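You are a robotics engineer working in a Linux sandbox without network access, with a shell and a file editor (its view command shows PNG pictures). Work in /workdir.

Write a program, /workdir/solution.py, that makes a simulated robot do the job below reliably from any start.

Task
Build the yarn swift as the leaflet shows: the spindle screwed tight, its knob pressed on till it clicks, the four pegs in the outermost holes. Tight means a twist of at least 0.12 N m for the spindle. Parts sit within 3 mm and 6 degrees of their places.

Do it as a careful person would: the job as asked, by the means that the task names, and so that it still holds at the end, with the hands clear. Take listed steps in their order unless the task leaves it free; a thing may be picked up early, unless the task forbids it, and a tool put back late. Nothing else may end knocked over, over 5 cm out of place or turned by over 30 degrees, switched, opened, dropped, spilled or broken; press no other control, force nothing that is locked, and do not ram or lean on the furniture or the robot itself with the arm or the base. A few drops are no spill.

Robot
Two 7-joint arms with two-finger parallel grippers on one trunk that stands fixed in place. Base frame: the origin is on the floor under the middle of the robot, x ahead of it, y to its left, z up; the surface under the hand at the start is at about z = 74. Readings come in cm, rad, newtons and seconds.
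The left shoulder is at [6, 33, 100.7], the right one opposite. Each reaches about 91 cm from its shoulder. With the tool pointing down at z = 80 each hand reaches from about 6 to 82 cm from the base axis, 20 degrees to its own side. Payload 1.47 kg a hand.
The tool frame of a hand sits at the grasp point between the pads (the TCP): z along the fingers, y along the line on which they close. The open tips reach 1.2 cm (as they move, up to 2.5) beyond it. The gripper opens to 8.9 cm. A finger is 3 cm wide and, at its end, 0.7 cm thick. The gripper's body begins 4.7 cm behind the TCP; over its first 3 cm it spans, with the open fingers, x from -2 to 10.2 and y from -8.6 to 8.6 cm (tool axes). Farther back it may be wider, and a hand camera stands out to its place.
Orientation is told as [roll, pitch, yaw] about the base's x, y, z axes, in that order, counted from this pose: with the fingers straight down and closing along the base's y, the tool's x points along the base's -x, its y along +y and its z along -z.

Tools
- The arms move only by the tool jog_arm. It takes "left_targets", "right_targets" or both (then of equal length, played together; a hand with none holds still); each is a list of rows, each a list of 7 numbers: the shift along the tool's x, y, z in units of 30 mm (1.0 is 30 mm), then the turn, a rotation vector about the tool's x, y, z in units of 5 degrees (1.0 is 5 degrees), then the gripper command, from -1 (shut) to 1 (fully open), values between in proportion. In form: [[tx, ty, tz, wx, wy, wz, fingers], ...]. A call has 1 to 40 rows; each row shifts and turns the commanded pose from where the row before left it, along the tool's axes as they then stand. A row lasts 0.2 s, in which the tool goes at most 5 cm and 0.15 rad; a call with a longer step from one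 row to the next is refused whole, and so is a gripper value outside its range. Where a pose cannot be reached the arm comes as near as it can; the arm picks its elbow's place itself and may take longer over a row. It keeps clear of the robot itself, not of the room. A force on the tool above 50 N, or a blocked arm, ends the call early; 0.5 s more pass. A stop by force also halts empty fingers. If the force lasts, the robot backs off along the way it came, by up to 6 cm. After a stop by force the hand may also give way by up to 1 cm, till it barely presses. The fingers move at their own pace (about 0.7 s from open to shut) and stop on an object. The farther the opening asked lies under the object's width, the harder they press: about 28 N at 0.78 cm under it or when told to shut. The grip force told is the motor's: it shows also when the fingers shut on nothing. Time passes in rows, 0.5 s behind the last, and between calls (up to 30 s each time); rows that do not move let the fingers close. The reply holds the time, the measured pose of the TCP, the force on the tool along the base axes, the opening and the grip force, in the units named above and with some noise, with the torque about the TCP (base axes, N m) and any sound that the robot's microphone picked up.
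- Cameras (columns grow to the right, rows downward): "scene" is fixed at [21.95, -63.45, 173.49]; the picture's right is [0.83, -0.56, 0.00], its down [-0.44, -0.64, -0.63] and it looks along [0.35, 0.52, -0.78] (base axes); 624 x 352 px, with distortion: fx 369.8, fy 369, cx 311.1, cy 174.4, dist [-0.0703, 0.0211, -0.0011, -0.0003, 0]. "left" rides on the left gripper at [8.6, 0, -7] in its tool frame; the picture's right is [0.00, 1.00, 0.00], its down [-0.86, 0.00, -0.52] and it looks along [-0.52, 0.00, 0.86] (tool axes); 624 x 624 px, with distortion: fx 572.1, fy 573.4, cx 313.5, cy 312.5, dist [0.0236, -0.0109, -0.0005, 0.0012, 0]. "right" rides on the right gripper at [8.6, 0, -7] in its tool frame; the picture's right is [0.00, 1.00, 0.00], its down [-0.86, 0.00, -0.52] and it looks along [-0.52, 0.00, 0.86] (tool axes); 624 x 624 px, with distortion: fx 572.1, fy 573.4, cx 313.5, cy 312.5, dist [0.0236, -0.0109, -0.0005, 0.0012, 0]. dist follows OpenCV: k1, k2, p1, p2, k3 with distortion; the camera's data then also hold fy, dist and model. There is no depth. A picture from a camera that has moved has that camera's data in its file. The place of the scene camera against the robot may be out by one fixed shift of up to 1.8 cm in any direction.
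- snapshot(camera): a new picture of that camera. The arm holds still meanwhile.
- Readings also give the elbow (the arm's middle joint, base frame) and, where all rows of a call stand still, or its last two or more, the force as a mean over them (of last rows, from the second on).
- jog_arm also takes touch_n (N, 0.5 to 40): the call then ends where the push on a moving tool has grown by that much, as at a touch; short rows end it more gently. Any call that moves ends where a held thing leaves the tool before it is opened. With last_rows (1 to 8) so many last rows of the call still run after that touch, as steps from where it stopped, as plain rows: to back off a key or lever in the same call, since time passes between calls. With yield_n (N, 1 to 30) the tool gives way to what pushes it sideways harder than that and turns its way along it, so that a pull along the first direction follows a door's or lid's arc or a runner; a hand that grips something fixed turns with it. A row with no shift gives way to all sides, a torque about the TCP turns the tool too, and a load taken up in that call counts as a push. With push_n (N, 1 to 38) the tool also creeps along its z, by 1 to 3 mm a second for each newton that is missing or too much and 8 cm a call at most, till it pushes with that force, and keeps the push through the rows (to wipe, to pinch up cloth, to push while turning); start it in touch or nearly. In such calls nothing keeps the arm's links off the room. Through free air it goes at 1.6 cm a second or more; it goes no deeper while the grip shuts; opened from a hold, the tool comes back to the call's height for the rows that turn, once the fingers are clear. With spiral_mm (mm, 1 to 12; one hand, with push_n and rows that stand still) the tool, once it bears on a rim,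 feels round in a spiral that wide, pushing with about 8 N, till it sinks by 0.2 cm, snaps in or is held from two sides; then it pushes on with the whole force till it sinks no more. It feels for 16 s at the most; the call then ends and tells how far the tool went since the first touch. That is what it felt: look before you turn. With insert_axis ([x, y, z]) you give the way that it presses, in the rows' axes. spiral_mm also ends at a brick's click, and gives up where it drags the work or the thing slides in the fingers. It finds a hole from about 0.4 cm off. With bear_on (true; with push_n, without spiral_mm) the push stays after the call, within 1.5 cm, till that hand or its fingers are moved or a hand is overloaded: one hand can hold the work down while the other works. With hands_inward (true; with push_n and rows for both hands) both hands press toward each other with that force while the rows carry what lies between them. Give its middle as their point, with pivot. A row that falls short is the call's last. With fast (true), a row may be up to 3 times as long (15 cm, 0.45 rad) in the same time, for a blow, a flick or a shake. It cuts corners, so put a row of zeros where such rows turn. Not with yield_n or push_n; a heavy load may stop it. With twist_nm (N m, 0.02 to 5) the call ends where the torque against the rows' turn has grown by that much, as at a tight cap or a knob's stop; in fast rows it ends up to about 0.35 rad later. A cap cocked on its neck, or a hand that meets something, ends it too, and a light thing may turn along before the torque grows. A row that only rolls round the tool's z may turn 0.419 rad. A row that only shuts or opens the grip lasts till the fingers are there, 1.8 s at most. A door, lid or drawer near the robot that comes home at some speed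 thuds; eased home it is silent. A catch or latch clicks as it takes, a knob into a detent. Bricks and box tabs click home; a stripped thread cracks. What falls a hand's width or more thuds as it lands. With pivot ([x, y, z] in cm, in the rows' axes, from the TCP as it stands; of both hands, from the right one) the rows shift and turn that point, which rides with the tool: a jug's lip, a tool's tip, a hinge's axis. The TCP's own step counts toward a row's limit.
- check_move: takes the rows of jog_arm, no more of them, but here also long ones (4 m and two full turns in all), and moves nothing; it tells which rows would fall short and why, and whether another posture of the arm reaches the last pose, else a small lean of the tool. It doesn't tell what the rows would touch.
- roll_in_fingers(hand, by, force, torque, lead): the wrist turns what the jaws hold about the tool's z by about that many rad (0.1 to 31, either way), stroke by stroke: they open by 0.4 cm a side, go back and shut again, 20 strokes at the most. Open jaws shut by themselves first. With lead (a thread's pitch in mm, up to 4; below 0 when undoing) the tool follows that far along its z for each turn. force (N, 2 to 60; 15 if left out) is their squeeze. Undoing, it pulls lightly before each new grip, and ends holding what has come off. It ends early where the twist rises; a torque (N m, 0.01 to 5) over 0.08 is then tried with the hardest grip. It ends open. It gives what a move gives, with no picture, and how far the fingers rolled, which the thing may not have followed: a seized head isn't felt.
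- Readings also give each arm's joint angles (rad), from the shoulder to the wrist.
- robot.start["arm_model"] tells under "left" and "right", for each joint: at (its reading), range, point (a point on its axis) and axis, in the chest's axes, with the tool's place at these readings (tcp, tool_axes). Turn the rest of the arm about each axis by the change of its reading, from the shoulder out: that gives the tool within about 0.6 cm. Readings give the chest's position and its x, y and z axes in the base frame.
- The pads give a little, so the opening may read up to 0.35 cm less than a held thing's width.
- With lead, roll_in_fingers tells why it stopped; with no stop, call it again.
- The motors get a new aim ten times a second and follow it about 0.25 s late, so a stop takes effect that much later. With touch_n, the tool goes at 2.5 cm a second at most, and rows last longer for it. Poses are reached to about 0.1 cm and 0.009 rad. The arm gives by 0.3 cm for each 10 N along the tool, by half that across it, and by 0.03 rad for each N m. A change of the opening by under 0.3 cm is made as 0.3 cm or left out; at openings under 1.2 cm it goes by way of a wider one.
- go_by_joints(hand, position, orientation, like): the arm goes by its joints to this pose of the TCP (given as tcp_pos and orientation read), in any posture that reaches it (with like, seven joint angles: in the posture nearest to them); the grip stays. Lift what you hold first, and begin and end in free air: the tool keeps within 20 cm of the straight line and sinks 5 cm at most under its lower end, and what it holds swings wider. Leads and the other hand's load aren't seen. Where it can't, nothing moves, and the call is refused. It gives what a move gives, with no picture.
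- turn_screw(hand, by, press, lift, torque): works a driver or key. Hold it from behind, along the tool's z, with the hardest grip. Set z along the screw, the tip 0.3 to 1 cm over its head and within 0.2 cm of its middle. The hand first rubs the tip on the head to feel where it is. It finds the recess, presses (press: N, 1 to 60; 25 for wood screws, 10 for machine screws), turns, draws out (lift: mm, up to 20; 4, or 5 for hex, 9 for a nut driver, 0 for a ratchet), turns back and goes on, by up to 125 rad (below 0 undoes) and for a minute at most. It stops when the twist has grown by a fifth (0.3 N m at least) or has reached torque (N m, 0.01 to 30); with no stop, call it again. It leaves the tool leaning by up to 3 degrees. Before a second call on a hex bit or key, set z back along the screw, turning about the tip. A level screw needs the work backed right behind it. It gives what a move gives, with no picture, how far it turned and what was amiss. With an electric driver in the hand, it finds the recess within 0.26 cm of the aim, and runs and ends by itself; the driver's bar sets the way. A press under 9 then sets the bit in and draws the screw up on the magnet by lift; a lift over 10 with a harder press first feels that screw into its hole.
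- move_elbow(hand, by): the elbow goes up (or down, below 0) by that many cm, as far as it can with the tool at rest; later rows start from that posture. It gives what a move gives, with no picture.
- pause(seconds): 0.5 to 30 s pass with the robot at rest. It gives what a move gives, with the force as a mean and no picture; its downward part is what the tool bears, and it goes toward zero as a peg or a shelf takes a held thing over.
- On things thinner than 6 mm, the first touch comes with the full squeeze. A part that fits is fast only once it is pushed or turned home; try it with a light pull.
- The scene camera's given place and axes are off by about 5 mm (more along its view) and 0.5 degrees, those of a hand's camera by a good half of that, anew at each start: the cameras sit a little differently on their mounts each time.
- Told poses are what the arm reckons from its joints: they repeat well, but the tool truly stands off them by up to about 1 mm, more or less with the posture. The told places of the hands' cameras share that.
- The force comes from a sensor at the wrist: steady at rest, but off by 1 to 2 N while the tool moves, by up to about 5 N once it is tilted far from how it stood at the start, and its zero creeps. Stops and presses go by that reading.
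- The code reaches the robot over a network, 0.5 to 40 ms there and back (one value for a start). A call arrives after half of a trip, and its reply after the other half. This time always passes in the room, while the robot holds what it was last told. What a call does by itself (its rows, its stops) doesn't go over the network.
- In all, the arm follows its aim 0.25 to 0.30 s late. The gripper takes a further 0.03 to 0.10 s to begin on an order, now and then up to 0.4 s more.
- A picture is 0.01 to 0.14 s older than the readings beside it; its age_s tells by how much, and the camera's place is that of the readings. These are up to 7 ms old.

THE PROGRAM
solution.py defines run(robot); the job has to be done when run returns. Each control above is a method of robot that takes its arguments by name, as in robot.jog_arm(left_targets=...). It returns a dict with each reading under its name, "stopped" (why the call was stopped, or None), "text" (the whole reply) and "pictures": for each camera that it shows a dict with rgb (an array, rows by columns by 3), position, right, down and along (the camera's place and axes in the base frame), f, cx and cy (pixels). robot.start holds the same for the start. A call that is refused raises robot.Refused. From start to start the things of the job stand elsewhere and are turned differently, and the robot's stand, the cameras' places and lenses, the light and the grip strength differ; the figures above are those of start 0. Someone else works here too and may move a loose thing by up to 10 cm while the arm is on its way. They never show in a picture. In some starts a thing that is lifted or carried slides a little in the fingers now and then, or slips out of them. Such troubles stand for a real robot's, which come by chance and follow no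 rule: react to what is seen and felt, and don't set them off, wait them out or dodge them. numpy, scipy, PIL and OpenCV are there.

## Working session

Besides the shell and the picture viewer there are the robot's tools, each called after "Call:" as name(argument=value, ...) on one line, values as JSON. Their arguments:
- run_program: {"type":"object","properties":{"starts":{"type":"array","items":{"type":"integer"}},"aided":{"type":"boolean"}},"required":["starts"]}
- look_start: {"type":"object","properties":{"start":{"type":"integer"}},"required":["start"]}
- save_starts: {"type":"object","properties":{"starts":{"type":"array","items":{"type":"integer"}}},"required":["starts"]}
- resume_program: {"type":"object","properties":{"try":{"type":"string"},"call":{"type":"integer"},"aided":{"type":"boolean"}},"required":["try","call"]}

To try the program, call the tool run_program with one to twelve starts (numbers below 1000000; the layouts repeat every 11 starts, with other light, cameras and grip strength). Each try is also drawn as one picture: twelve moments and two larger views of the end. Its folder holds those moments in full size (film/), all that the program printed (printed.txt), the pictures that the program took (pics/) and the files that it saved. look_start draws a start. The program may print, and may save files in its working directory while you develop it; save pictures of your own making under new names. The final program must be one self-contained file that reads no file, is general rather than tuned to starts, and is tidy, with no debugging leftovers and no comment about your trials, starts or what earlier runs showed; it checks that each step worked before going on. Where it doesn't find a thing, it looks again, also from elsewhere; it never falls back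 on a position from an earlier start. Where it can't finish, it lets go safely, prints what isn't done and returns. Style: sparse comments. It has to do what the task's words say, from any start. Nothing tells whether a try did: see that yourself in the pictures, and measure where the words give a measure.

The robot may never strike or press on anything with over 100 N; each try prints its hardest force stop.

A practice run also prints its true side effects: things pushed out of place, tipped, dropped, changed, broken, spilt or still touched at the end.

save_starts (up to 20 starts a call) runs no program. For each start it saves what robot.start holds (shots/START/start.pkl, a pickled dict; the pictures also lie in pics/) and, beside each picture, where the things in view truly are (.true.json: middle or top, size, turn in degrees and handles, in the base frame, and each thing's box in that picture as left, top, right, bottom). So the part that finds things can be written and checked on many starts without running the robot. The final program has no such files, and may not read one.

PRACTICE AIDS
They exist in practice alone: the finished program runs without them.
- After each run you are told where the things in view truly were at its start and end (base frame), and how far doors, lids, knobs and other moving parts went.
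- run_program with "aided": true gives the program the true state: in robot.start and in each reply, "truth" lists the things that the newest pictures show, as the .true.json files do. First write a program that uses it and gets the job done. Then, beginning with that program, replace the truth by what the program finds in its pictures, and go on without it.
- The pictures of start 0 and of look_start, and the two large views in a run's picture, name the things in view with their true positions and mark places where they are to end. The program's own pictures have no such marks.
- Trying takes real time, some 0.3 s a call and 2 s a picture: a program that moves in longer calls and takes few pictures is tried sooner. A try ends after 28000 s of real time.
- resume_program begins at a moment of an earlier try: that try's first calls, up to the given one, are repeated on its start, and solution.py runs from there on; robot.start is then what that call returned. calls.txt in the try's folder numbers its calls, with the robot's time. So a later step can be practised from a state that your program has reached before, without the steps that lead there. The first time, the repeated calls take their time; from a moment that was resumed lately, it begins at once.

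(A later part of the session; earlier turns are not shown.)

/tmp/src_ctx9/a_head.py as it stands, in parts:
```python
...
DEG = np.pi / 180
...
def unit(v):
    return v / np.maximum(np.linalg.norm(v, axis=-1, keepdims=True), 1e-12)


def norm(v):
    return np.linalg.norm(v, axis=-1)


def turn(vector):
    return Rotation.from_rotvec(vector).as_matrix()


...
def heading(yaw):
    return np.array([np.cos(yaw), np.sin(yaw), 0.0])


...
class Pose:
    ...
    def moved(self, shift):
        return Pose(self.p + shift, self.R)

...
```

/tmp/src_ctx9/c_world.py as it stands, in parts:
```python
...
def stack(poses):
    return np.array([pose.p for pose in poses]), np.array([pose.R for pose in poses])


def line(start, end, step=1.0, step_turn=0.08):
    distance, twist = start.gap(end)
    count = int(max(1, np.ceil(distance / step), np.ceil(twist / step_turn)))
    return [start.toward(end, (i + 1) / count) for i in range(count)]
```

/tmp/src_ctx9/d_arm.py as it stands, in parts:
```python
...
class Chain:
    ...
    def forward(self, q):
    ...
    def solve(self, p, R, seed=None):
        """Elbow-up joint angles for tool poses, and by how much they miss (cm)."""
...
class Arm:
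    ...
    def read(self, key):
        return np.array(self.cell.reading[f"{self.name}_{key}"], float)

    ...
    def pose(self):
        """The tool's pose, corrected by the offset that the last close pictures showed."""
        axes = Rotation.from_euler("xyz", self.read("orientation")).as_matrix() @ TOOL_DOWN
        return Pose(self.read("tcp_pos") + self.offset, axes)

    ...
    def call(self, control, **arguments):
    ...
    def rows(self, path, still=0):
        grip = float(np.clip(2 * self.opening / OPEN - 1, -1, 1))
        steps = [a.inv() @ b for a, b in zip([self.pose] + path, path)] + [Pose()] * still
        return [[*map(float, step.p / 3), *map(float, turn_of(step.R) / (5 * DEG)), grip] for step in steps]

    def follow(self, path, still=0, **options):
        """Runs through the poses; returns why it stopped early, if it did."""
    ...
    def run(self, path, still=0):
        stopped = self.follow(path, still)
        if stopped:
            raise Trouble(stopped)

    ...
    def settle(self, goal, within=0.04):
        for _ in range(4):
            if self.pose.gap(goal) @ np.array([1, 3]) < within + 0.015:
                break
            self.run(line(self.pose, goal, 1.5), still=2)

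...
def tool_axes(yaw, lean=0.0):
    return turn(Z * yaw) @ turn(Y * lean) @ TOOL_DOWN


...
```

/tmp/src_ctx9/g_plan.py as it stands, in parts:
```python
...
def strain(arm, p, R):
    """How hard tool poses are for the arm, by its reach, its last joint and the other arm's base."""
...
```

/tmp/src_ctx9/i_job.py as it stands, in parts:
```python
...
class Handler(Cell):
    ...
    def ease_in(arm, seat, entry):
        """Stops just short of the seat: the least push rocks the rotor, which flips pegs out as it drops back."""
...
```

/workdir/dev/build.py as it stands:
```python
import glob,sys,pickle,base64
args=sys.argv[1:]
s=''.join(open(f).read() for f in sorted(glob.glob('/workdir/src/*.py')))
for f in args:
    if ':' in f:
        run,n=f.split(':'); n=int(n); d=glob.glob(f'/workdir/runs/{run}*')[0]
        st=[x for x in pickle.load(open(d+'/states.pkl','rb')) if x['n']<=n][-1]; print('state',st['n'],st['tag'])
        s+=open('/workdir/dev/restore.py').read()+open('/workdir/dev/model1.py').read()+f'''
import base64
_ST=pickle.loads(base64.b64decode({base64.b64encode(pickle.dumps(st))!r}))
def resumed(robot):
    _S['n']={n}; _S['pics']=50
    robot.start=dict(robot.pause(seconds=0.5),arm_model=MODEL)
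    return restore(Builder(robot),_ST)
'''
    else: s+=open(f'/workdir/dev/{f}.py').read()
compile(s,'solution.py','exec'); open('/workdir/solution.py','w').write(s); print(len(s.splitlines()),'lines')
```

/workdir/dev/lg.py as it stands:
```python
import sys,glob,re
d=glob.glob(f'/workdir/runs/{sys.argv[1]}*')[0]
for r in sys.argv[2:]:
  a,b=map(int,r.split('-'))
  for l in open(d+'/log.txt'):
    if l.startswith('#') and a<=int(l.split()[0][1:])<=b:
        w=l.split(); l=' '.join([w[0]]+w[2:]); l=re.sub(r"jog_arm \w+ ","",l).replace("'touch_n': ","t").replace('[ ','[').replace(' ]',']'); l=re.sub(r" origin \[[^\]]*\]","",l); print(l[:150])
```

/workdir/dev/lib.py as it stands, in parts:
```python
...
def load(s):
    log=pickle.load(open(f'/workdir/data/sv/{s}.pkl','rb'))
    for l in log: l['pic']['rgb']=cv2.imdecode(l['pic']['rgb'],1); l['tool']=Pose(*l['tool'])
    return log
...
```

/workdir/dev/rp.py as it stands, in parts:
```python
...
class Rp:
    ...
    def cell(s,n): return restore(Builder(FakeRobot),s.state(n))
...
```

```bash
cd /workdir; python3 dev/lg.py 030_start48 422-468 | cut -c1-210 | head -60; echo; python3 dev/lg.py 030_start50 518-585 | cut -c1-210 | head -60
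```

```text
#422 truth skein peg [54.2, 13.2, 84.3] tilt 0
#422 inspect right 1 offset [0. -0.06 0.09] peg q0.65 at [54.05 13.09 84.35] |err [-0.15 -0.11 0.05] tilt 0.5/0
#422 BRING crank pin [67.85 28.43 78.02] 1
#422 plan crank pin 0.0 left w0.8 c0.0 lean2d yaw170 -> white arm goal
#427 inspect left 2 offset [-0.07 -0.12 0.01] crank pin q0.73 at [67.86 28.42 78.02] |err [-0.14 -0.08 0.02] tilt 1.3/0
#427 plan crank pin -1.5 left w0.8 c0.0 lean1d yaw170 -> white arm goal
#431 taken w 0.76 grip 28.1
#433 truth crank pin [64.6, 4.7, 89.0] tilt 1
#433 hold crank pin mid [0. -0. 0.01] rot [-0. -0.2 -0.] q0.53 |err [-0.07 0.14 -0.01] tilt 0.3/1
#435 truth crank pin [60.7, -2.1, 85.1] tilt 1
#435 hold crank pin mid [-0. 0. 0.] rot [-0. -0.3 0.] q0.51 |err [-0.12 0.15 -0.01] tilt 0.5/1
#435 inspect left 2 offset [-0.12 -0.04 0.02] foot |err [-0.2 0.05 -0.01] tilt 0.1/0 dyaw -0.1
#435 aim shift [-0.01 0.01 -0.02]
#435 insert lean1u yaw150 told seat [60.68 -1.98 85.45]
#439 11 {t3} row 5 : TOUCH p [60.67 -1.97 86.9] F [-0.6 -0.4 -1.] T [0.03, -0.1, 0.02] w 0.76
#439 TEXT t axes: [[1.0, 0.0, 0.0], [0.0, 1.0, 0.0], [0.0, 0.0, 1.0]] heard: thud stopped in row 5 (left hand): the force on the tool changed by as mu
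#445 11 {t3} row 7 : TOUCH p [60.91 -1.95 86.76] F [0. -0.4 0.1] T [0.01, -0.05, 0.02] w 0.76
#449 11 {t3} row 7 : TOUCH p [60.53 -1.98 86.75] F [-0.5 -0.1 0.2] T [0.03, -0.07, 0.02] w 0.76
#454 11 {t3} row 7 : TOUCH p [60.73 -2.14 86.74] F [-0.4 -0.2 0.] T [0.01, -0.09, 0.02] w 0.76
#455 NOT IN off [0.04 -0.16 1.82]
#457 truth skein peg [79.7, -28.2, 76.8] tilt 75
#457 truth skein peg [52.3, -7.0, 84.3] tilt 0
#457 truth skein peg [56.0, 14.7, 84.3] tilt 0
#457 truth skein peg [73.8, -10.6, 84.3] tilt 0
#457 hold crank pin mid [0.01 0. -0.] rot [-0. 0.6 0.] q0.51 |err [-0.05 0.06 -0.03] tilt 0.7/1
#459 hold crank pin mid [0. 0. 0.] rot [0. 0.1 -0.] q0.48 |err [-0.1 0.07 -0.04] tilt 0.8/1
#459 inspect left 2 offset [-0.16 0.03 0.02] foot |err [-0.14 0.02 -0.01] tilt 0.1/0 dyaw -0.2
#459 aim shift [-0.01 0.01 -0.02]
#459 insert lean0d yaw150 told seat [59.92 -1.4 85.45]
#461 11 {t3} p [59.88 -1.45 86.17] F [-0.4 -0.3 -0.7] T [0.02, -0.09, 0.02] w 0.76
#462 4 {t3} p [59.95 -1.37 86.08] F [-1. -0.3 -0.9] T [0.01, -0.15, 0.02] w 0.76
#463 5 {t3} p [59.95 -1.38 85.86] F [-0.3 0. -0.6] T [-0.03, -0.06, 0.01] w 0.76
#464 4 {t3} p [59.89 -1.46 85.75] F [-0.7 -0.4 -1.] T [0.03, -0.12, 0.01] w 0.76
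#464 inserted off [-0.03 -0.06 0.3]
#468 truth crank pin [60.0, -1.6, 82.6] tilt 0
#468 inspect left 1 offset [-0.19 0.03 0.05] crank pin q0.78 at [59.75 -1.45 82.68] |err [-0.25 0.15 0.08] tilt 0.9/0
#468 BRING crank grip [78.74 27.45 76.71] 1
#468 plan crank grip 0.4 left w2.1 c0.0 lean16u yaw-180 -> crank pin goal

#518 FOUND crank pin [57.09 -9.77 84.18] tilt 0 q0.75
#518 plan crank pin 0.0 right w0.8 c0.0 lean0d yaw-160 -> white arm goal
#522 inspect right 2 offset [-0.05 -0.15 0.02] crank pin q0.62 at [57.08 -9.8 84.18] |err [-0.12 -0.3 -0.02] tilt 2.5/0
#522 plan crank pin -1.5 right w0.8 c0.0 lean2d yaw-160 -> white arm goal
#526 taken w 0.77 grip 27.8
#528 truth crank pin [64.8, -14.1, 89.1] tilt 3
#528 hold crank pin mid [0. 0. -0.] rot [0. 0.2 0.] q0.44 |err [-0.16 -0.22 -0.01] tilt 0.6/3
#530 hold crank pin mid [-0. 0. -0.] rot [-0. 0. 0.] q0.44 |err [-0.05 -0.22 -0.07] tilt 0.3/3
#530 inspect right 2 offset [-0.04 0.01 -0.03] foot |err [-0.06 -0.11 0.] tilt 0.1/0 dyaw -0.4
#530 aim shift [0.01 0.02 -0.03]
#530 insert lean0d yaw-150 told seat [60.68 -7.34 85.41]
#532 11 {t3} row 6 : TOUCH p [60.64 -7.37 86.66] F [1.1 -0.5 1.1] T [0.06, 0.16, 0.0] w 0.77
#532 TEXT t axes: [[1.0, 0.0, 0.0], [0.0, 1.0, 0.0], [0.0, 0.0, 1.0]] heard: thud stopped in row 6 (right hand): the force on the tool changed by as m
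#538 11 {t3} row 8 : TOUCH p [60.84 -7.22 86.65] F [1.2 -0.1 2.2] T [0.05, 0.12, 0.01] w 0.77
#544 11 {t3} row 8 : TOUCH p [60.54 -7.31 86.46] F [0.9 -0.2 1.2] T [0.03, 0.14, 0.01] w 0.77
#550 10 {t3} row 7 : TOUCH p [60.67 -7.53 86.63] F [1.1 0. 1.8] T [0.02, 0.11, 0.01] w 0.77
#551 NOT IN off [0.02 -0.12 1.83]
#553 truth skein peg [56.3, -34.0, 76.0] tilt 93
#553 truth skein peg [79.2, 4.8, 75.9] tilt 94
#553 truth crank pin [56.7, -0.2, 89.3] tilt 2
#553 hold crank pin mid [-0.01 -0. -0.] rot [0.1 -0.3 0.] q0.45 |err [-0.06 -0.26 -0.1] tilt 0.7/2
#555 hold crank pin mid [0. 0. 0.17] rot [0. 0.4 -0.] q0.54 |err [-0.09 -0.24 -0.04] tilt 0.4/2
#555 inspect right 2 offset [-0.07 -0. -0.04] foot |err [-0.05 -0.16 0.] tilt 0.1/0 dyaw -0.5
#555 aim shift [0. 0.01 -0.01]
#555 insert lean0d yaw-150 told seat [60.65 -7.26 85.57]
#560 11 {t3} row 7 : TOUCH p [60.67 -7.32 86.73] F [1. -0.3 1.1] T [0.03, 0.15, 0.01] w 0.77
#566 11 {t3} row 7 : TOUCH p [60.86 -7.2 86.89] F [0.9 -0.3 1.9] T [0.02, 0.16, 0.0] w 0.77
#572 11 {t3} row 7 : TOUCH p [60.53 -7.17 86.87] F [0.9 0. 2.3] T [0.01, 0.12, 0.01] w 0.77
#578 11 {t3} p [60.72 -7.45 86.29] F [1. -0.2 1.3] T [0.02, 0.15, 0.01] w 0.77
#579 4 {t3} p [60.65 -7.38 86.21] F [1.1 -0.2 1.3] T [0.03, 0.17, 0.01] w 0.77
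#580 5 {t3} p [60.69 -7.48 86.] F [1.3 -0.1 1.2] T [0.02, 0.17, 0.01] w 0.77
#581 4 {t3} p [60.61 -7.4 85.89] F [1.1 -0.1 1.3] T [0.01, 0.17, 0.01] w 0.77
#581 inserted off [-0.04 -0.14 0.32]
#585 truth crank pin [60.7, -7.2, 82.6] tilt 0
#585 inspect right 1 offset [-0.06 0.06 -0.01] crank pin q0.79 at [60.65 -7.34 82.68] |err [-0.05 -0.14 0.08] tilt 0.8/0
#585 BRING crank grip [66.71 27.58 76.71] 1
#585 plan crank grip 0.2 left w2.1 c0.0 lean15u yaw-180 -> crank pin goal
```

View /tmp/a.png

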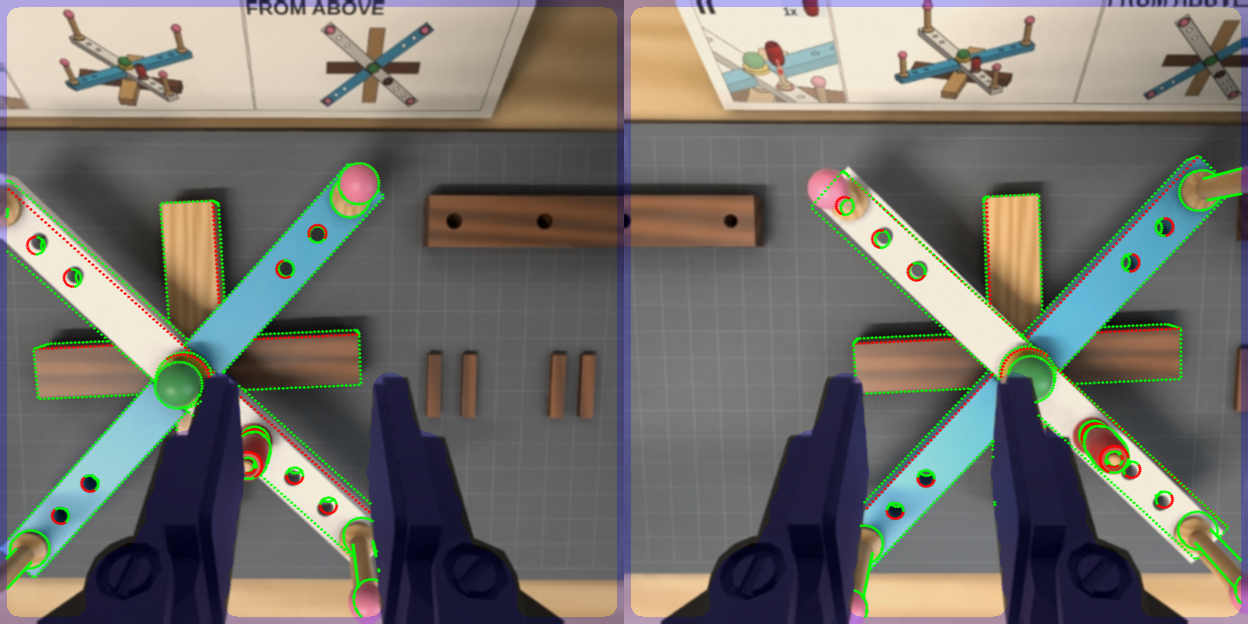

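```bash
cd /workdir; cat dev/x2.py dev/restore.py; sed -n '430,446p' runs/030_start48/calls.txt | cut -c1-220; grep -E '^(43[5-9]|44[0-5]) ' runs/030_start48/q.txt | awk '{print $1,$10,$11,$12,$13,$14,$15}'
```

```text
def _run(robot):
    c = resumed(robot)
    arm = c.arms[1]
    def show(tag):
        t = c.reading['text']; _log('=', tag, 'p', arm.pose.p, 'q', arm.read('joint angles'), 'elbow', arm.read('elbow'), '|', [l[:200] for l in t.split('\n') if not l.startswith(('left', 'right_', 'chest', 'clock'))])
    show('start')
    _S['verbose'] = True
    old = Arm.follow
    def follow(s, path, still=0, **o):
        try: return old(s, path, still, **o)
        except Trouble:
            show('short'); q = s.read('joint angles')
            k = int(np.argmin([s.pose.gap(p) @ np.array([1, 10]) for p in path])); _log('= nearest', k, 'of', len(path), s.pose.gap(path[k]), 'aim', path[-1].p, 'model', s.chain.solve(*stack([path[k], path[-1]]))[0])
            _log('=', robot.check_move(right_targets=s.rows(path[k + 1:]))['text'][-400:])
            raise ValueError
    Arm.follow = follow
    sp = c.spindle
    if sp in c.lost: c.lost.remove(sp); c.things.append(sp)
    R = turn(Z * 2.3161) @ turn(Y * 103 * DEG); sp.pose = Pose(np.array([41.83, -2.47, 75.3]) - R @ sp.shape.middle, R); sp.station = None; sp.entry = 0
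    c.tighten()


def restore(c, st):
    c.things[:] = [Thing(k, Pose(p, R), False) for k, p, R in st['fixed']]
    c.lost[:] = [c.parts[i] for i in st['lost']]
    for t, (p, R, e, s) in zip(c.parts, st['parts']):
        t.pose, t.entry = Pose(p, R), e
        if t not in c.lost: c.things.append(t)
    for t, (p, R, e, s) in zip(c.parts, st['parts']):
        if s: t.station = Station(min([o for o in c.things + c.lost if o.kind == s[0]], key=lambda o: norm(o.pose.p - s[1])), Pose(s[2], s[3]), s[4])
    c.base[:], c.rotor[:] = [c.parts[i] for i in st['base']], [c.parts[i] for i in st['rotor']]
    for a, d in zip(c.arms, st['arms']):
        a.mount, a.tint, a.offset, a.opening, a.span = Pose(*d['mount']), np.array(d['tint']), np.array(d['offset']), d['opening'], d['span']
        a.held, a.hold = (None if d['held'] is None else c.parts[d['held']]), d['hold'] and Pose(*d['hold'])
    c.facing = st.get('facing') or -np.pi / 2
    holes = [c.places[p] for p in c.pegs]
    for i, (s, p) in st.get('places', {}).items():
        if c.parts[i] in c.pegs: c.places[c.parts[i]] = next(h for h in holes if h.support is c.parts[s] and norm(h.local.p - p) < .1)
    for t in c.base[1:] + c.rotor: t.station = c.places[t]
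    return c
430 882.9 s jog_arm
431 885.9 s jog_arm
432 891.2 s jog_arm
433 891.3 s snapshot
434 894.2 s jog_arm
435 894.2 s snapshot
436 896.0 s jog_arm
437 897.1 s jog_arm
438 898.3 s jog_arm
439 899.9 s jog_arm
440 901.2 s jog_arm
441 902.4 s jog_arm
442 903.5 s jog_arm
443 904.7 s jog_arm
444 905.8 s jog_arm
445 907.8 s jog_arm
446 909.2 s jog_arm
436 60.71 -1.99 87.25 -0.005 0.009 2.615
437 60.71 -2.01 87.35 0.003 0.009 2.623
438 60.67 -1.97 87.3 0.003 0.007 2.614
439 60.67 -1.97 86.9 -0.002 0.009 2.615
440 60.66 -1.96 87.31 0.0 0.01 2.615
441 60.86 -1.85 87.3 -0.002 0.01 2.623
442 60.79 -1.97 87.3 -0.002 0.01 2.615
443 60.74 -1.82 87.29 -0.002 0.01 2.615
444 60.85 -1.86 87.28 -0.002 0.011 2.623
445 60.91 -1.95 86.76 -0.001 0.007 2.618
```

```bash
cd /workdir; cat > dev/x5.py <<'E'


def _run(robot):
    c = resumed(robot); arm = c.arms[0]; pin = arm.held; st = c.places[pin]
    def truth():
        robot.snapshot(camera='scene'); T = _S['last']
        return ' '.join(f"{t['name'][:5]}{np.array(t['centre'])}t{t['tilt']}y{t['yaw']}" for t in T if t['name'] in ('white swift arm', 'crank pin')) + ' pegs ' + str([t['centre'][2] for t in T if t['name'] == 'skein peg'])
    seat = Pose(np.array([60.68, -1.98, 85.45]) + arm.offset, arm.pose.R)
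    arm.settle(seat.moved(1.85 * Z)); arm.follow([], 5); f0 = arm.read('contact_force'); print('start', arm.pose.p - seat.p, truth())
    for i in range(10):
        robot_rows = arm.rows([arm.pose.moved(-0.1 * Z)], 5)
        arm.call('jog_arm', left_targets=robot_rows)
        f = arm.read('contact_force') - f0
        print(i, arm.pose.p - seat.p, f, c.heard[:20].strip(), truth()); c.heard = ''
        if f[2] > 3.5: break
    for i in range(5):
        arm.call('jog_arm', left_targets=arm.rows([arm.pose.moved(0.15 * Z)], 5))
        print('up', arm.pose.p - seat.p, arm.read('contact_force') - f0, c.heard[:20].strip(), truth()); c.heard = ''
E
python3 dev/build.py wrap 030_start48:435 x5
```

```text
state 435 inspect
2371 lines
```

Call:
resume_program(try="030_start48", call=435, aided=true)

```text
start 48: the program ran to its end; ended at 925 s after 34 calls; force stops 0; side effects: swi pin is still touched; picture: runs/031_start48/film.png
truly, at the start (base frame, cm): cross foot middle [62.5, 30.0, 76.1], turned -90.0 degrees; glide washer middle [69.9, -18.3, 75.3], turned -22.0 degrees; blue swift arm middle [52.5, 24.5, 75.8], turned -90.0 degrees; white swift arm middle [43.2, -21.9, 75.4], turned 71.0 degrees; hub disc middle [81.2, -31.9, 75.3], turned 7.0 degrees; skein peg middle [70.6, -9.6, 79.7], turned -134.0 degrees; skein peg middle [64.5, -24.1, 80.3], turned 148.0 degrees; skein peg middle [82.6, -25.9, 78.8], turned -44.0 degrees; skein peg middle [75.6, -39.5, 78.8], turned 20.0 degrees; crank pin middle [68.0, 28.5, 78.0], turned 124.0 degrees; crank grip middle [78.8, 27.5, 76.7], turned -41.0 degrees; spindle middle [77.5, -0.1, 76.2], turned 144.0 degrees; spindle knob middle [68.7, -28.5, 76.1], turned -86.0 degrees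; swift foot middle [65.0, 2.0, 76.1], turned -90.0 degrees; swift work board middle [65.0, 2.0, 75.4], turned -90.0 degrees
truly, at the end (base frame, cm): cross foot middle [65.0, 2.1, 76.1], turned 0.0 degrees; glide washer middle [65.0, 2.1, 78.9], turned -22.0 degrees; blue swift arm middle [65.1, 2.1, 80.2], turned -45.0 degrees; white swift arm middle [65.1, 2.1, 80.2], turned -135.0 degrees; hub disc middle [65.1, 2.1, 81.5], turned 27.0 degrees; skein peg middle [76.1, 13.1, 84.3], turned 177.0 degrees; skein peg middle [54.2, -8.8, 84.3], turned 176.0 degrees; skein peg middle [54.2, 13.2, 84.3], turned -8.0 degrees; skein peg middle [76.0, -8.9, 84.3], turned 44.0 degrees; crank pin middle [60.9, -2.1, 84.2], turned 103.0 degrees; spindle knob middle [65.1, 2.1, 83.2], turned -136.0 degrees; swift foot middle [65.1, 2.1, 76.1], turned -90.0 degrees; swift work board middle [65.0, 2.0, 75.4], turned -90.0 degrees; swift leaflet middle [92.7, 2.0, 87.3], turned -90.0 degrees
start [0.02 0.02 1.83] white[65.1  2.2 80.2]t0y-135.0 crank[60.8 -2.1 84.5]t1y103.0 pegs [84.3, 84.3, 84.3, 84.3]
0 [0.01 0.03 1.72] [ 0.1 -0.1  0.1]  white[65.1  2.2 80.2]t0y-135.0 crank[60.8 -2.1 84.4]t1y103.0 pegs [84.3, 84.3, 84.3, 84.3]
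1 [0.01 0.01 1.61] [0.  0.3 0. ]  white[65.1  2.2 80.2]t0y-135.0 crank[60.8 -2.1 84.3]t1y103.0 pegs [84.3, 84.3, 84.3, 84.3]
2 [0.02 0.02 1.51] [0.  0.5 0.1]  white[65.1  2.2 80.2]t0y-135.0 crank[60.8 -2.1 84.2]t1y103.0 pegs [84.3, 84.3, 84.3, 84.3]
3 [0.02 0.02 1.42] [-0.1  0.3  0. ]  white[65.1  2.2 80.2]t0y-135.0 crank[60.8 -2.1 84.1]t1y103.0 pegs [84.3, 84.3, 84.3, 84.3]
4 [0.02 0.02 1.37] [-0.1 -0.1  0.9]  white[65.1  2.2 80.2]t0y-135.0 crank[60.8 -2.1 84. ]t1y103.0 pegs [84.4, 84.2, 84.3, 84.3]
5 [0.01 0.03 1.21] [0.  0.3 0.2]  white[65.1  2.1 80.2]t0y-135.0 crank[60.8 -2.  83.9]t1y103.0 pegs [84.3, 84.3, 84.3, 84.3]
6 [0.   0.   1.15] [0.2 0.3 0.2]  white[65.1  2.1 80.2]t0y-135.0 crank[60.8 -2.1 83.8]t1y103.0 pegs [84.3, 84.3, 84.3, 84.3]
7 [0.02 0.02 1.06] [0.1 0.2 0.3]  white[65.1  2.1 80.2]t0y-135.0 crank[60.8 -2.1 83.7]t1y103.0 pegs [84.3, 84.3, 84.3, 84.3]
8 [0.01 0.02 0.97] [-0.1  0.3  0.2]  white[65.1  2.1 80.2]t0y-135.0 crank[60.8 -2.  83.6]t1y103.0 pegs [84.3, 84.3, 84.3, 84.3]
9 [0.   0.01 0.85] [0.1 0.3 0. ]  white[65.1  2.1 80.2]t0y-135.0 crank[60.8 -2.  83.5]t1y103.0 pegs [84.3, 84.3, 84.3, 84.3]
up [0.01 0.01 0.96] [ 0.2  0.2 -0.1]  white[65.1  2.1 80.2]t0y-135.0 crank[60.8 -2.  83.6]t1y103.0 pegs [84.3, 84.3, 84.3, 84.3]
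up [ 0.05 -0.02  1.15] [-0.3  0.7  0. ]  white[65.1  2.1 80.2]t0y-135.0 crank[60.9 -2.1 83.8]t1y103.0 pegs [84.3, 84.3, 84.3, 84.3]
up [ 0.04 -0.01  1.25] [0.  0.5 0.1]  white[65.1  2.1 80.2]t0y-135.0 crank[60.9 -2.1 83.9]t1y103.0 pegs [84.3, 84.3, 84.3, 84.3]
up [ 0.03 -0.01  1.44] [-0.1  0.3  0. ]  white[65.1  2.1 80.2]t0y-135.0 crank[60.9 -2.1 84.1]t1y103.0 pegs [84.3, 84.3, 84.3, 84.3]
up [ 0.02 -0.01  1.53] [ 0.1  0.7 -0.2]  white[65.1  2.1 80.2]t0y-135.0 crank[60.9 -2.1 84.2]t1y103.0 pegs [84.3, 84.3, 84.3, 84.3]
calls 469 real 1297 cpu 1
```

```bash
cd /workdir; cat > dev/x5.py <<'E'


def _run(robot):
    c = resumed(robot); arm = c.arms[0]; pin = arm.held; st = c.places[pin]
    def truth():
        robot.snapshot(camera='scene'); T = _S['last']
        w = [t for t in T if t['name'] == 'white swift arm'][0]
        return w['yaw'], [t['centre'][2] for t in T if t['name'] == 'skein peg'], [t['centre'][:2] for t in T if t['name'] == 'skein peg'][1]
    seat0 = Pose(np.array([60.68, -1.98, 85.45]) + arm.offset, arm.pose.R); hub = c.foot.pose.p
    def stepped(seat):
        arm.follow([], 4); f0 = arm.read('contact_force'); out = []
        while arm.pose.p[2] - seat.p[2] > 0.9 and len(out) < 14:
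            arm.follow([arm.pose.moved(-0.1 * Z)], 3)
            f = arm.read('contact_force') - f0; out.append(f"{arm.pose.p[2]-seat.p[2]:.2f}:{f[2]:.1f}")
            if f[2] > 1.6: return False, out
        return True, out
    for off in OFFS:
        yaw, _, pxy = truth()
        a = np.arctan2(pxy[1] - 2.1, pxy[0] - 65.1) - np.arctan2(-8.8 - 2.1, 54.2 - 65.1)
        seat = seat0.moved(turn(Z * a) @ (6 * heading(-135 * DEG)) - 6 * heading(-135 * DEG) + [*off, 0])
        arm.settle(seat.moved(1.85 * Z)); c.heard = ''
        if METHOD == 'old': ok = c.ease_in(arm, seat, 1.5); out = f"{arm.pose.p[2]-seat.p[2]:.2f}"
        else: ok, out = stepped(seat)
        h = c.heard[:8]
        arm.run(line(arm.pose, arm.pose.moved((seat.p[2] + 1.9 - arm.pose.p[2]) * Z), 0.3 if METHOD == 'old' else 0.1), still=2)
        r = truth(); print(off, ok, *(out[2:] if METHOD != 'old' else [out]), '|', h.strip(), '|', c.heard[:8].strip(), r[:2])
        if len(r[1]) < 4 or min(r[1]) < 84: break
OFFS = [(0, 0), (0, 0), (0.06, -0.06), (-0.1, -0.1), (0.1, 0.1), (0.15, -0.15), (-0.2, 0.2), (0.2, 0.2), (-0.2, -0.2), (0.3, 0), (0, -0.3), (-0.1, 0)]
METHOD = 'old'
E
python3 dev/build.py wrap 030_start48:435 x5
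```

```text
state 435 inspect
2382 lines
```

Call:
resume_program(try="030_start48", call=435, aided=true)

```text
start 48: the program ran to its end; ended at 923 s after 24 calls; force stops 0; side effects: swi pin is still touched; picture: runs/032_start48/film.png
truly, at the start (base frame, cm): cross foot middle [62.5, 30.0, 76.1], turned -90.0 degrees; glide washer middle [69.9, -18.3, 75.3], turned -22.0 degrees; blue swift arm middle [52.5, 24.5, 75.8], turned -90.0 degrees; white swift arm middle [43.2, -21.9, 75.4], turned 71.0 degrees; hub disc middle [81.2, -31.9, 75.3], turned 7.0 degrees; skein peg middle [70.6, -9.6, 79.7], turned -134.0 degrees; skein peg middle [64.5, -24.1, 80.3], turned 148.0 degrees; skein peg middle [82.6, -25.9, 78.8], turned -44.0 degrees; skein peg middle [75.6, -39.5, 78.8], turned 20.0 degrees; crank pin middle [68.0, 28.5, 78.0], turned 124.0 degrees; crank grip middle [78.8, 27.5, 76.7], turned -41.0 degrees; spindle middle [77.5, -0.1, 76.2], turned 144.0 degrees; spindle knob middle [68.7, -28.5, 76.1], turned -86.0 degrees; swift foot middle [65.0, 2.0, 76.1], turned -90.0 degrees; swift work board middle [65.0, 2.0, 75.4], turned -90.0 degrees
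truly, at the end (base frame, cm): cross foot middle [65.0, 2.1, 76.1], turned 0.0 degrees; glide washer middle [65.0, 2.1, 78.9], turned -21.0 degrees; blue swift arm middle [65.1, 2.1, 80.2], turned -42.0 degrees; white swift arm middle [65.1, 2.1, 80.2], turned -133.0 degrees; hub disc middle [65.1, 2.1, 81.5], turned 30.0 degrees; skein peg middle [75.6, 13.4, 84.3], turned -176.0 degrees; skein peg middle [44.1, -4.5, 75.1], turned -13.0 degrees; skein peg middle [53.5, 12.5, 84.3], turned -3.0 degrees; skein peg middle [76.6, -8.2, 84.3], turned 52.0 degrees; crank pin middle [60.9, -2.1, 84.5], turned 103.0 degrees; spindle knob middle [65.1, 2.1, 83.2], turned -136.0 degrees; swift foot middle [65.1, 2.1, 76.1], turned -90.0 degrees; swift work board middle [65.0, 2.0, 75.4], turned -90.0 degrees; swift leaflet middle [92.7, 2.0, 87.3], turned -90.0 degrees
(0, 0) True 0.31 |  |  (-135.0, [84.3, 84.3, 84.3, 84.3])
(0, 0) True 0.28 |  |  (-135.0, [84.3, 84.3, 84.3, 84.3])
(0.06, -0.06) False 1.26 |  |  (-133.0, [84.3, 75.1, 84.3, 84.3])
calls 459 real 53 cpu 1
```

```bash
cd /workdir; sed -i "s/^METHOD = 'old'/METHOD = 'step'/; s/^OFFS = \[(0, 0), (0, 0), /OFFS = [(0.06, -0.06), /" dev/x5.py; python3 dev/build.py wrap 030_start48:435 x5
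```

```text
state 435 inspect
2382 lines
```

Call:
resume_program(try="030_start48", call=435, aided=true)

```text
start 48: the program ran to its end; ended at 1080 s after 155 calls; force stops 0; side effects: swi pin is still touched; picture: runs/033_start48/film.png
truly, at the start (base frame, cm): cross foot middle [62.5, 30.0, 76.1], turned -90.0 degrees; glide washer middle [69.9, -18.3, 75.3], turned -22.0 degrees; blue swift arm middle [52.5, 24.5, 75.8], turned -90.0 degrees; white swift arm middle [43.2, -21.9, 75.4], turned 71.0 degrees; hub disc middle [81.2, -31.9, 75.3], turned 7.0 degrees; skein peg middle [70.6, -9.6, 79.7], turned -134.0 degrees; skein peg middle [64.5, -24.1, 80.3], turned 148.0 degrees; skein peg middle [82.6, -25.9, 78.8], turned -44.0 degrees; skein peg middle [75.6, -39.5, 78.8], turned 20.0 degrees; crank pin middle [68.0, 28.5, 78.0], turned 124.0 degrees; crank grip middle [78.8, 27.5, 76.7], turned -41.0 degrees; spindle middle [77.5, -0.1, 76.2], turned 144.0 degrees; spindle knob middle [68.7, -28.5, 76.1], turned -86.0 degrees; swift foot middle [65.0, 2.0, 76.1], turned -90.0 degrees; swift work board middle [65.0, 2.0, 75.4], turned -90.0 degrees
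truly, at the end (base frame, cm): cross foot middle [65.2, 2.2, 76.1], turned 0.0 degrees; glide washer middle [65.3, 2.2, 78.9], turned -21.0 degrees; blue swift arm middle [65.3, 2.2, 80.2], turned -43.0 degrees; white swift arm middle [65.3, 2.2, 80.2], turned -134.0 degrees; hub disc middle [65.3, 2.2, 81.5], turned 36.0 degrees; skein peg middle [76.0, 13.4, 84.3], turned 153.0 degrees; skein peg middle [54.4, -8.9, 84.3], turned -145.0 degrees; skein peg middle [53.9, 12.8, 84.3], turned 4.0 degrees; skein peg middle [76.6, -8.3, 84.3], turned 15.0 degrees; crank pin middle [60.9, -2.2, 84.6], turned 103.0 degrees; spindle knob middle [65.2, 2.2, 83.2], turned -137.0 degrees; swift foot middle [65.2, 2.2, 76.1], turned -90.0 degrees; swift work board middle [65.0, 2.0, 75.4], turned -90.0 degrees; swift leaflet middle [92.7, 2.0, 87.3], turned -90.0 degrees
(0.06, -0.06) True 1.53:-0.1 1.43:0.2 1.37:0.9 1.29:1.1 1.07:0.3 1.02:0.3 0.93:0.1 0.80:-0.1 |  |  (-132.0, [84.3, 84.3, 84.3, 84.3])
(0.06, -0.06) False 1.51:0.2 1.46:1.0 1.35:0.7 1.29:1.0 1.20:2.4 |  |  (-132.0, [84.3, 84.3, 84.3, 84.3])
(-0.1, -0.1) False 1.56:0.1 1.46:0.6 1.38:0.4 1.30:0.3 1.25:1.6 1.21:2.7 |  |  (-132.0, [84.3, 84.3, 84.3, 84.3])
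(0.1, 0.1) False 1.52:0.2 1.45:0.6 1.36:1.2 1.27:1.3 1.22:2.4 |  |  (-132.0, [84.3, 84.3, 84.3, 84.3])
(0.15, -0.15) False 1.56:0.4 1.48:0.6 1.38:1.0 1.30:1.2 1.26:2.0 |  |  (-133.0, [84.3, 84.3, 84.3, 84.3])
(-0.2, 0.2) True 1.49:-0.4 1.40:-0.3 1.32:0.1 1.23:0.4 1.14:-0.2 1.01:-0.1 0.94:-0.4 0.83:-0.5 |  |  (-133.0, [84.3, 84.3, 84.3, 84.3])
(0.2, 0.2) False 1.58:0.1 1.48:-0.1 1.43:0.8 1.35:0.9 1.30:1.7 |  |  (-133.0, [84.3, 84.3, 84.3, 84.3])
(-0.2, -0.2) False 1.50:0.6 1.40:0.8 1.35:0.8 1.25:2.2 |  |  (-133.0, [84.3, 84.3, 84.3, 84.3])
(0.3, 0) False 1.54:0.0 1.48:0.5 1.30:1.1 1.26:1.5 1.26:2.1 |  |  (-134.0, [84.3, 84.3, 84.3, 84.3])
(0, -0.3) False 1.50:0.3 1.45:1.0 1.35:1.3 1.28:1.3 1.24:2.6 |  |  (-134.0, [84.3, 84.3, 84.3, 84.3])
(-0.1, 0) False 1.53:-0.3 1.45:0.5 1.37:0.6 1.32:0.6 1.21:1.7 |  |  (-134.0, [84.3, 84.3, 84.3, 84.3])
calls 590 real 426 cpu 1
```

```bash
cd /workdir; export OMP_NUM_THREADS=1; python3 - <<'E'
import pickle,glob,numpy as np
for f in sorted(glob.glob('shots/*/start.pkl'))[:14]:
    s=pickle.load(open(f,'rb')); print(f,s['left_tcp_pos'],s['right_tcp_pos'],np.round(s['pictures']['scene']['position']),s['right_elbow'])
E
cat > /tmp/e4.py <<'E'
exec(open('/workdir/dev/rp.py').read())
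c=Rp('runs/030_start55').cell(593); arm=c.arms[1]; eye=np.array([22,-63.5,173.5])
for p,yaw in ((50,58,103),.5),((40,60,103),.7),((36,60,103),.7),((34,62,103),.8),((30,62,103),.9),((36,60,99),.7):
    pose=Pose([p[0],-p[1],p[2]],tool_axes(np.pi-yaw)); q,miss=arm.chain.solve(*stack([pose])); pts=arm.chain.forward(q)[2][0]
    body=np.concatenate([np.linspace(a,b,10) for a,b in zip(pts[1:],list(pts[2:])+[pose.p])])
    out=[]
    for t in (76,-14,85),(76,23,85),(54,-14,85),(54,23,85),(65,4,82):
        d=unit(np.array(t)-eye); out.append(round(float(norm(np.cross(body-eye,d)).min()),1))
    print(p,miss.round(2),q.round(2),pts[3].round(),out,strain(arm,*stack([pose])).round(1))
E
python3 /tmp/e4.py
```

```text
shots/0/start.pkl [35.94, 15.57, 109.8] [33.28, -62.34, 110.14] [ 22. -63. 173.] [5.21, -30.59, 130.41]
shots/1/start.pkl [42.54, 18.12, 101.92] [32.65, -62.91, 104.07] [ -5. -72. 197.] [5.01, -30.21, 130.3]
shots/10/start.pkl [42.45, 18.4, 108.03] [42.8, -17.68, 107.73] [ 23.  73. 191.] [8.8, -43.1, 128.59]
shots/11/start.pkl [44.33, 13.19, 102.1] [40.64, -22.16, 108.37] [ 24. 101. 166.] [6.79, -47.3, 126.81]
shots/12/start.pkl [44.03, 14.16, 104.48] [42.35, -18.65, 105.99] [ 38. -66. 154.] [8.4, -44.4, 128.09]
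shots/13/start.pkl [38.83, 55.95, 110.01] [31.2, -64.14, 99.59] [ 24. -76. 169.] [1.78, -33.91, 130.19]
shots/14/start.pkl [41.29, 20.88, 102.67] [45.34, -66.29, 106.9] [ 34.  78. 148.] [14.0, -37.39, 128.99]
shots/15/start.pkl [37.78, 10.24, 109.93] [41.49, -20.62, 107.2] [ 34.  68. 154.] [7.5, -46.01, 127.42]
shots/16/start.pkl [38.22, 26.13, 110.14] [37.97, -57.13, 108.5] [ 14. -48. 179.] [4.8, -30.4, 130.28]
shots/17/start.pkl [37.18, 12.48, 107.93] [41.29, -20.99, 104.95] [ 39.  53. 165.] [7.31, -46.68, 127.11]
shots/18/start.pkl [47.83, 26.16, 101.25] [38.26, -56.63, 108.56] [ 10. -56. 169.] [4.89, -30.2, 130.3]
shots/19/start.pkl [40.87, 30.92, 105.99] [48.96, -61.62, 100.12] [ 18.  69. 205.] [14.61, -36.58, 128.98]
shots/2/start.pkl [52.34, 8.74, 101.8] [43.96, -30.33, 99.37] [ 30. -58. 171.] [3.6, -16.6, 125.4]
shots/3/start.pkl [36.14, 15.17, 108.5] [45.36, -66.41, 103.96] [ 22.  67. 158.] [13.91, -37.5, 129.0]
(50, 58, 103) [0.] [[-0.52  0.09 -0.    1.75  0.    1.3  -0.02]] [ 13. -37. 129.] [13.6, 22.0, 9.6, 19.2, 15.8] [0.]
(40, 60, 103) [0.] [[-0.67 -0.15 -0.    2.02  0.    1.27  0.03]] [  7. -34. 130.] [18.2, 24.9, 13.4, 21.5, 19.2] [0.]
(36, 60, 103) [0.] [[-0.73 -0.25 -0.    2.12  0.    1.27 -0.03]] [  4. -31. 130.] [20.0, 26.1, 15.0, 22.7, 20.7] [0.]
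(34, 62, 103) [0.] [[-0.8  -0.25 -0.    2.13  0.    1.27 -0.  ]] [  4. -31. 130.] [21.8, 27.3, 16.7, 23.7, 22.0] [0.]
(30, 62, 103) [0.] [[-0.88 -0.35 -0.    2.21  0.    1.28  0.02]] [  3. -29. 130.] [23.8, 28.7, 18.4, 24.9, 23.7] [0.]
(36, 60, 99) [0.] [[-0.73 -0.23 -0.    2.22  0.    1.15 -0.03]] [  5. -32. 130.] [22.6, 28.3, 16.8, 24.2, 22.6] [0.]
```

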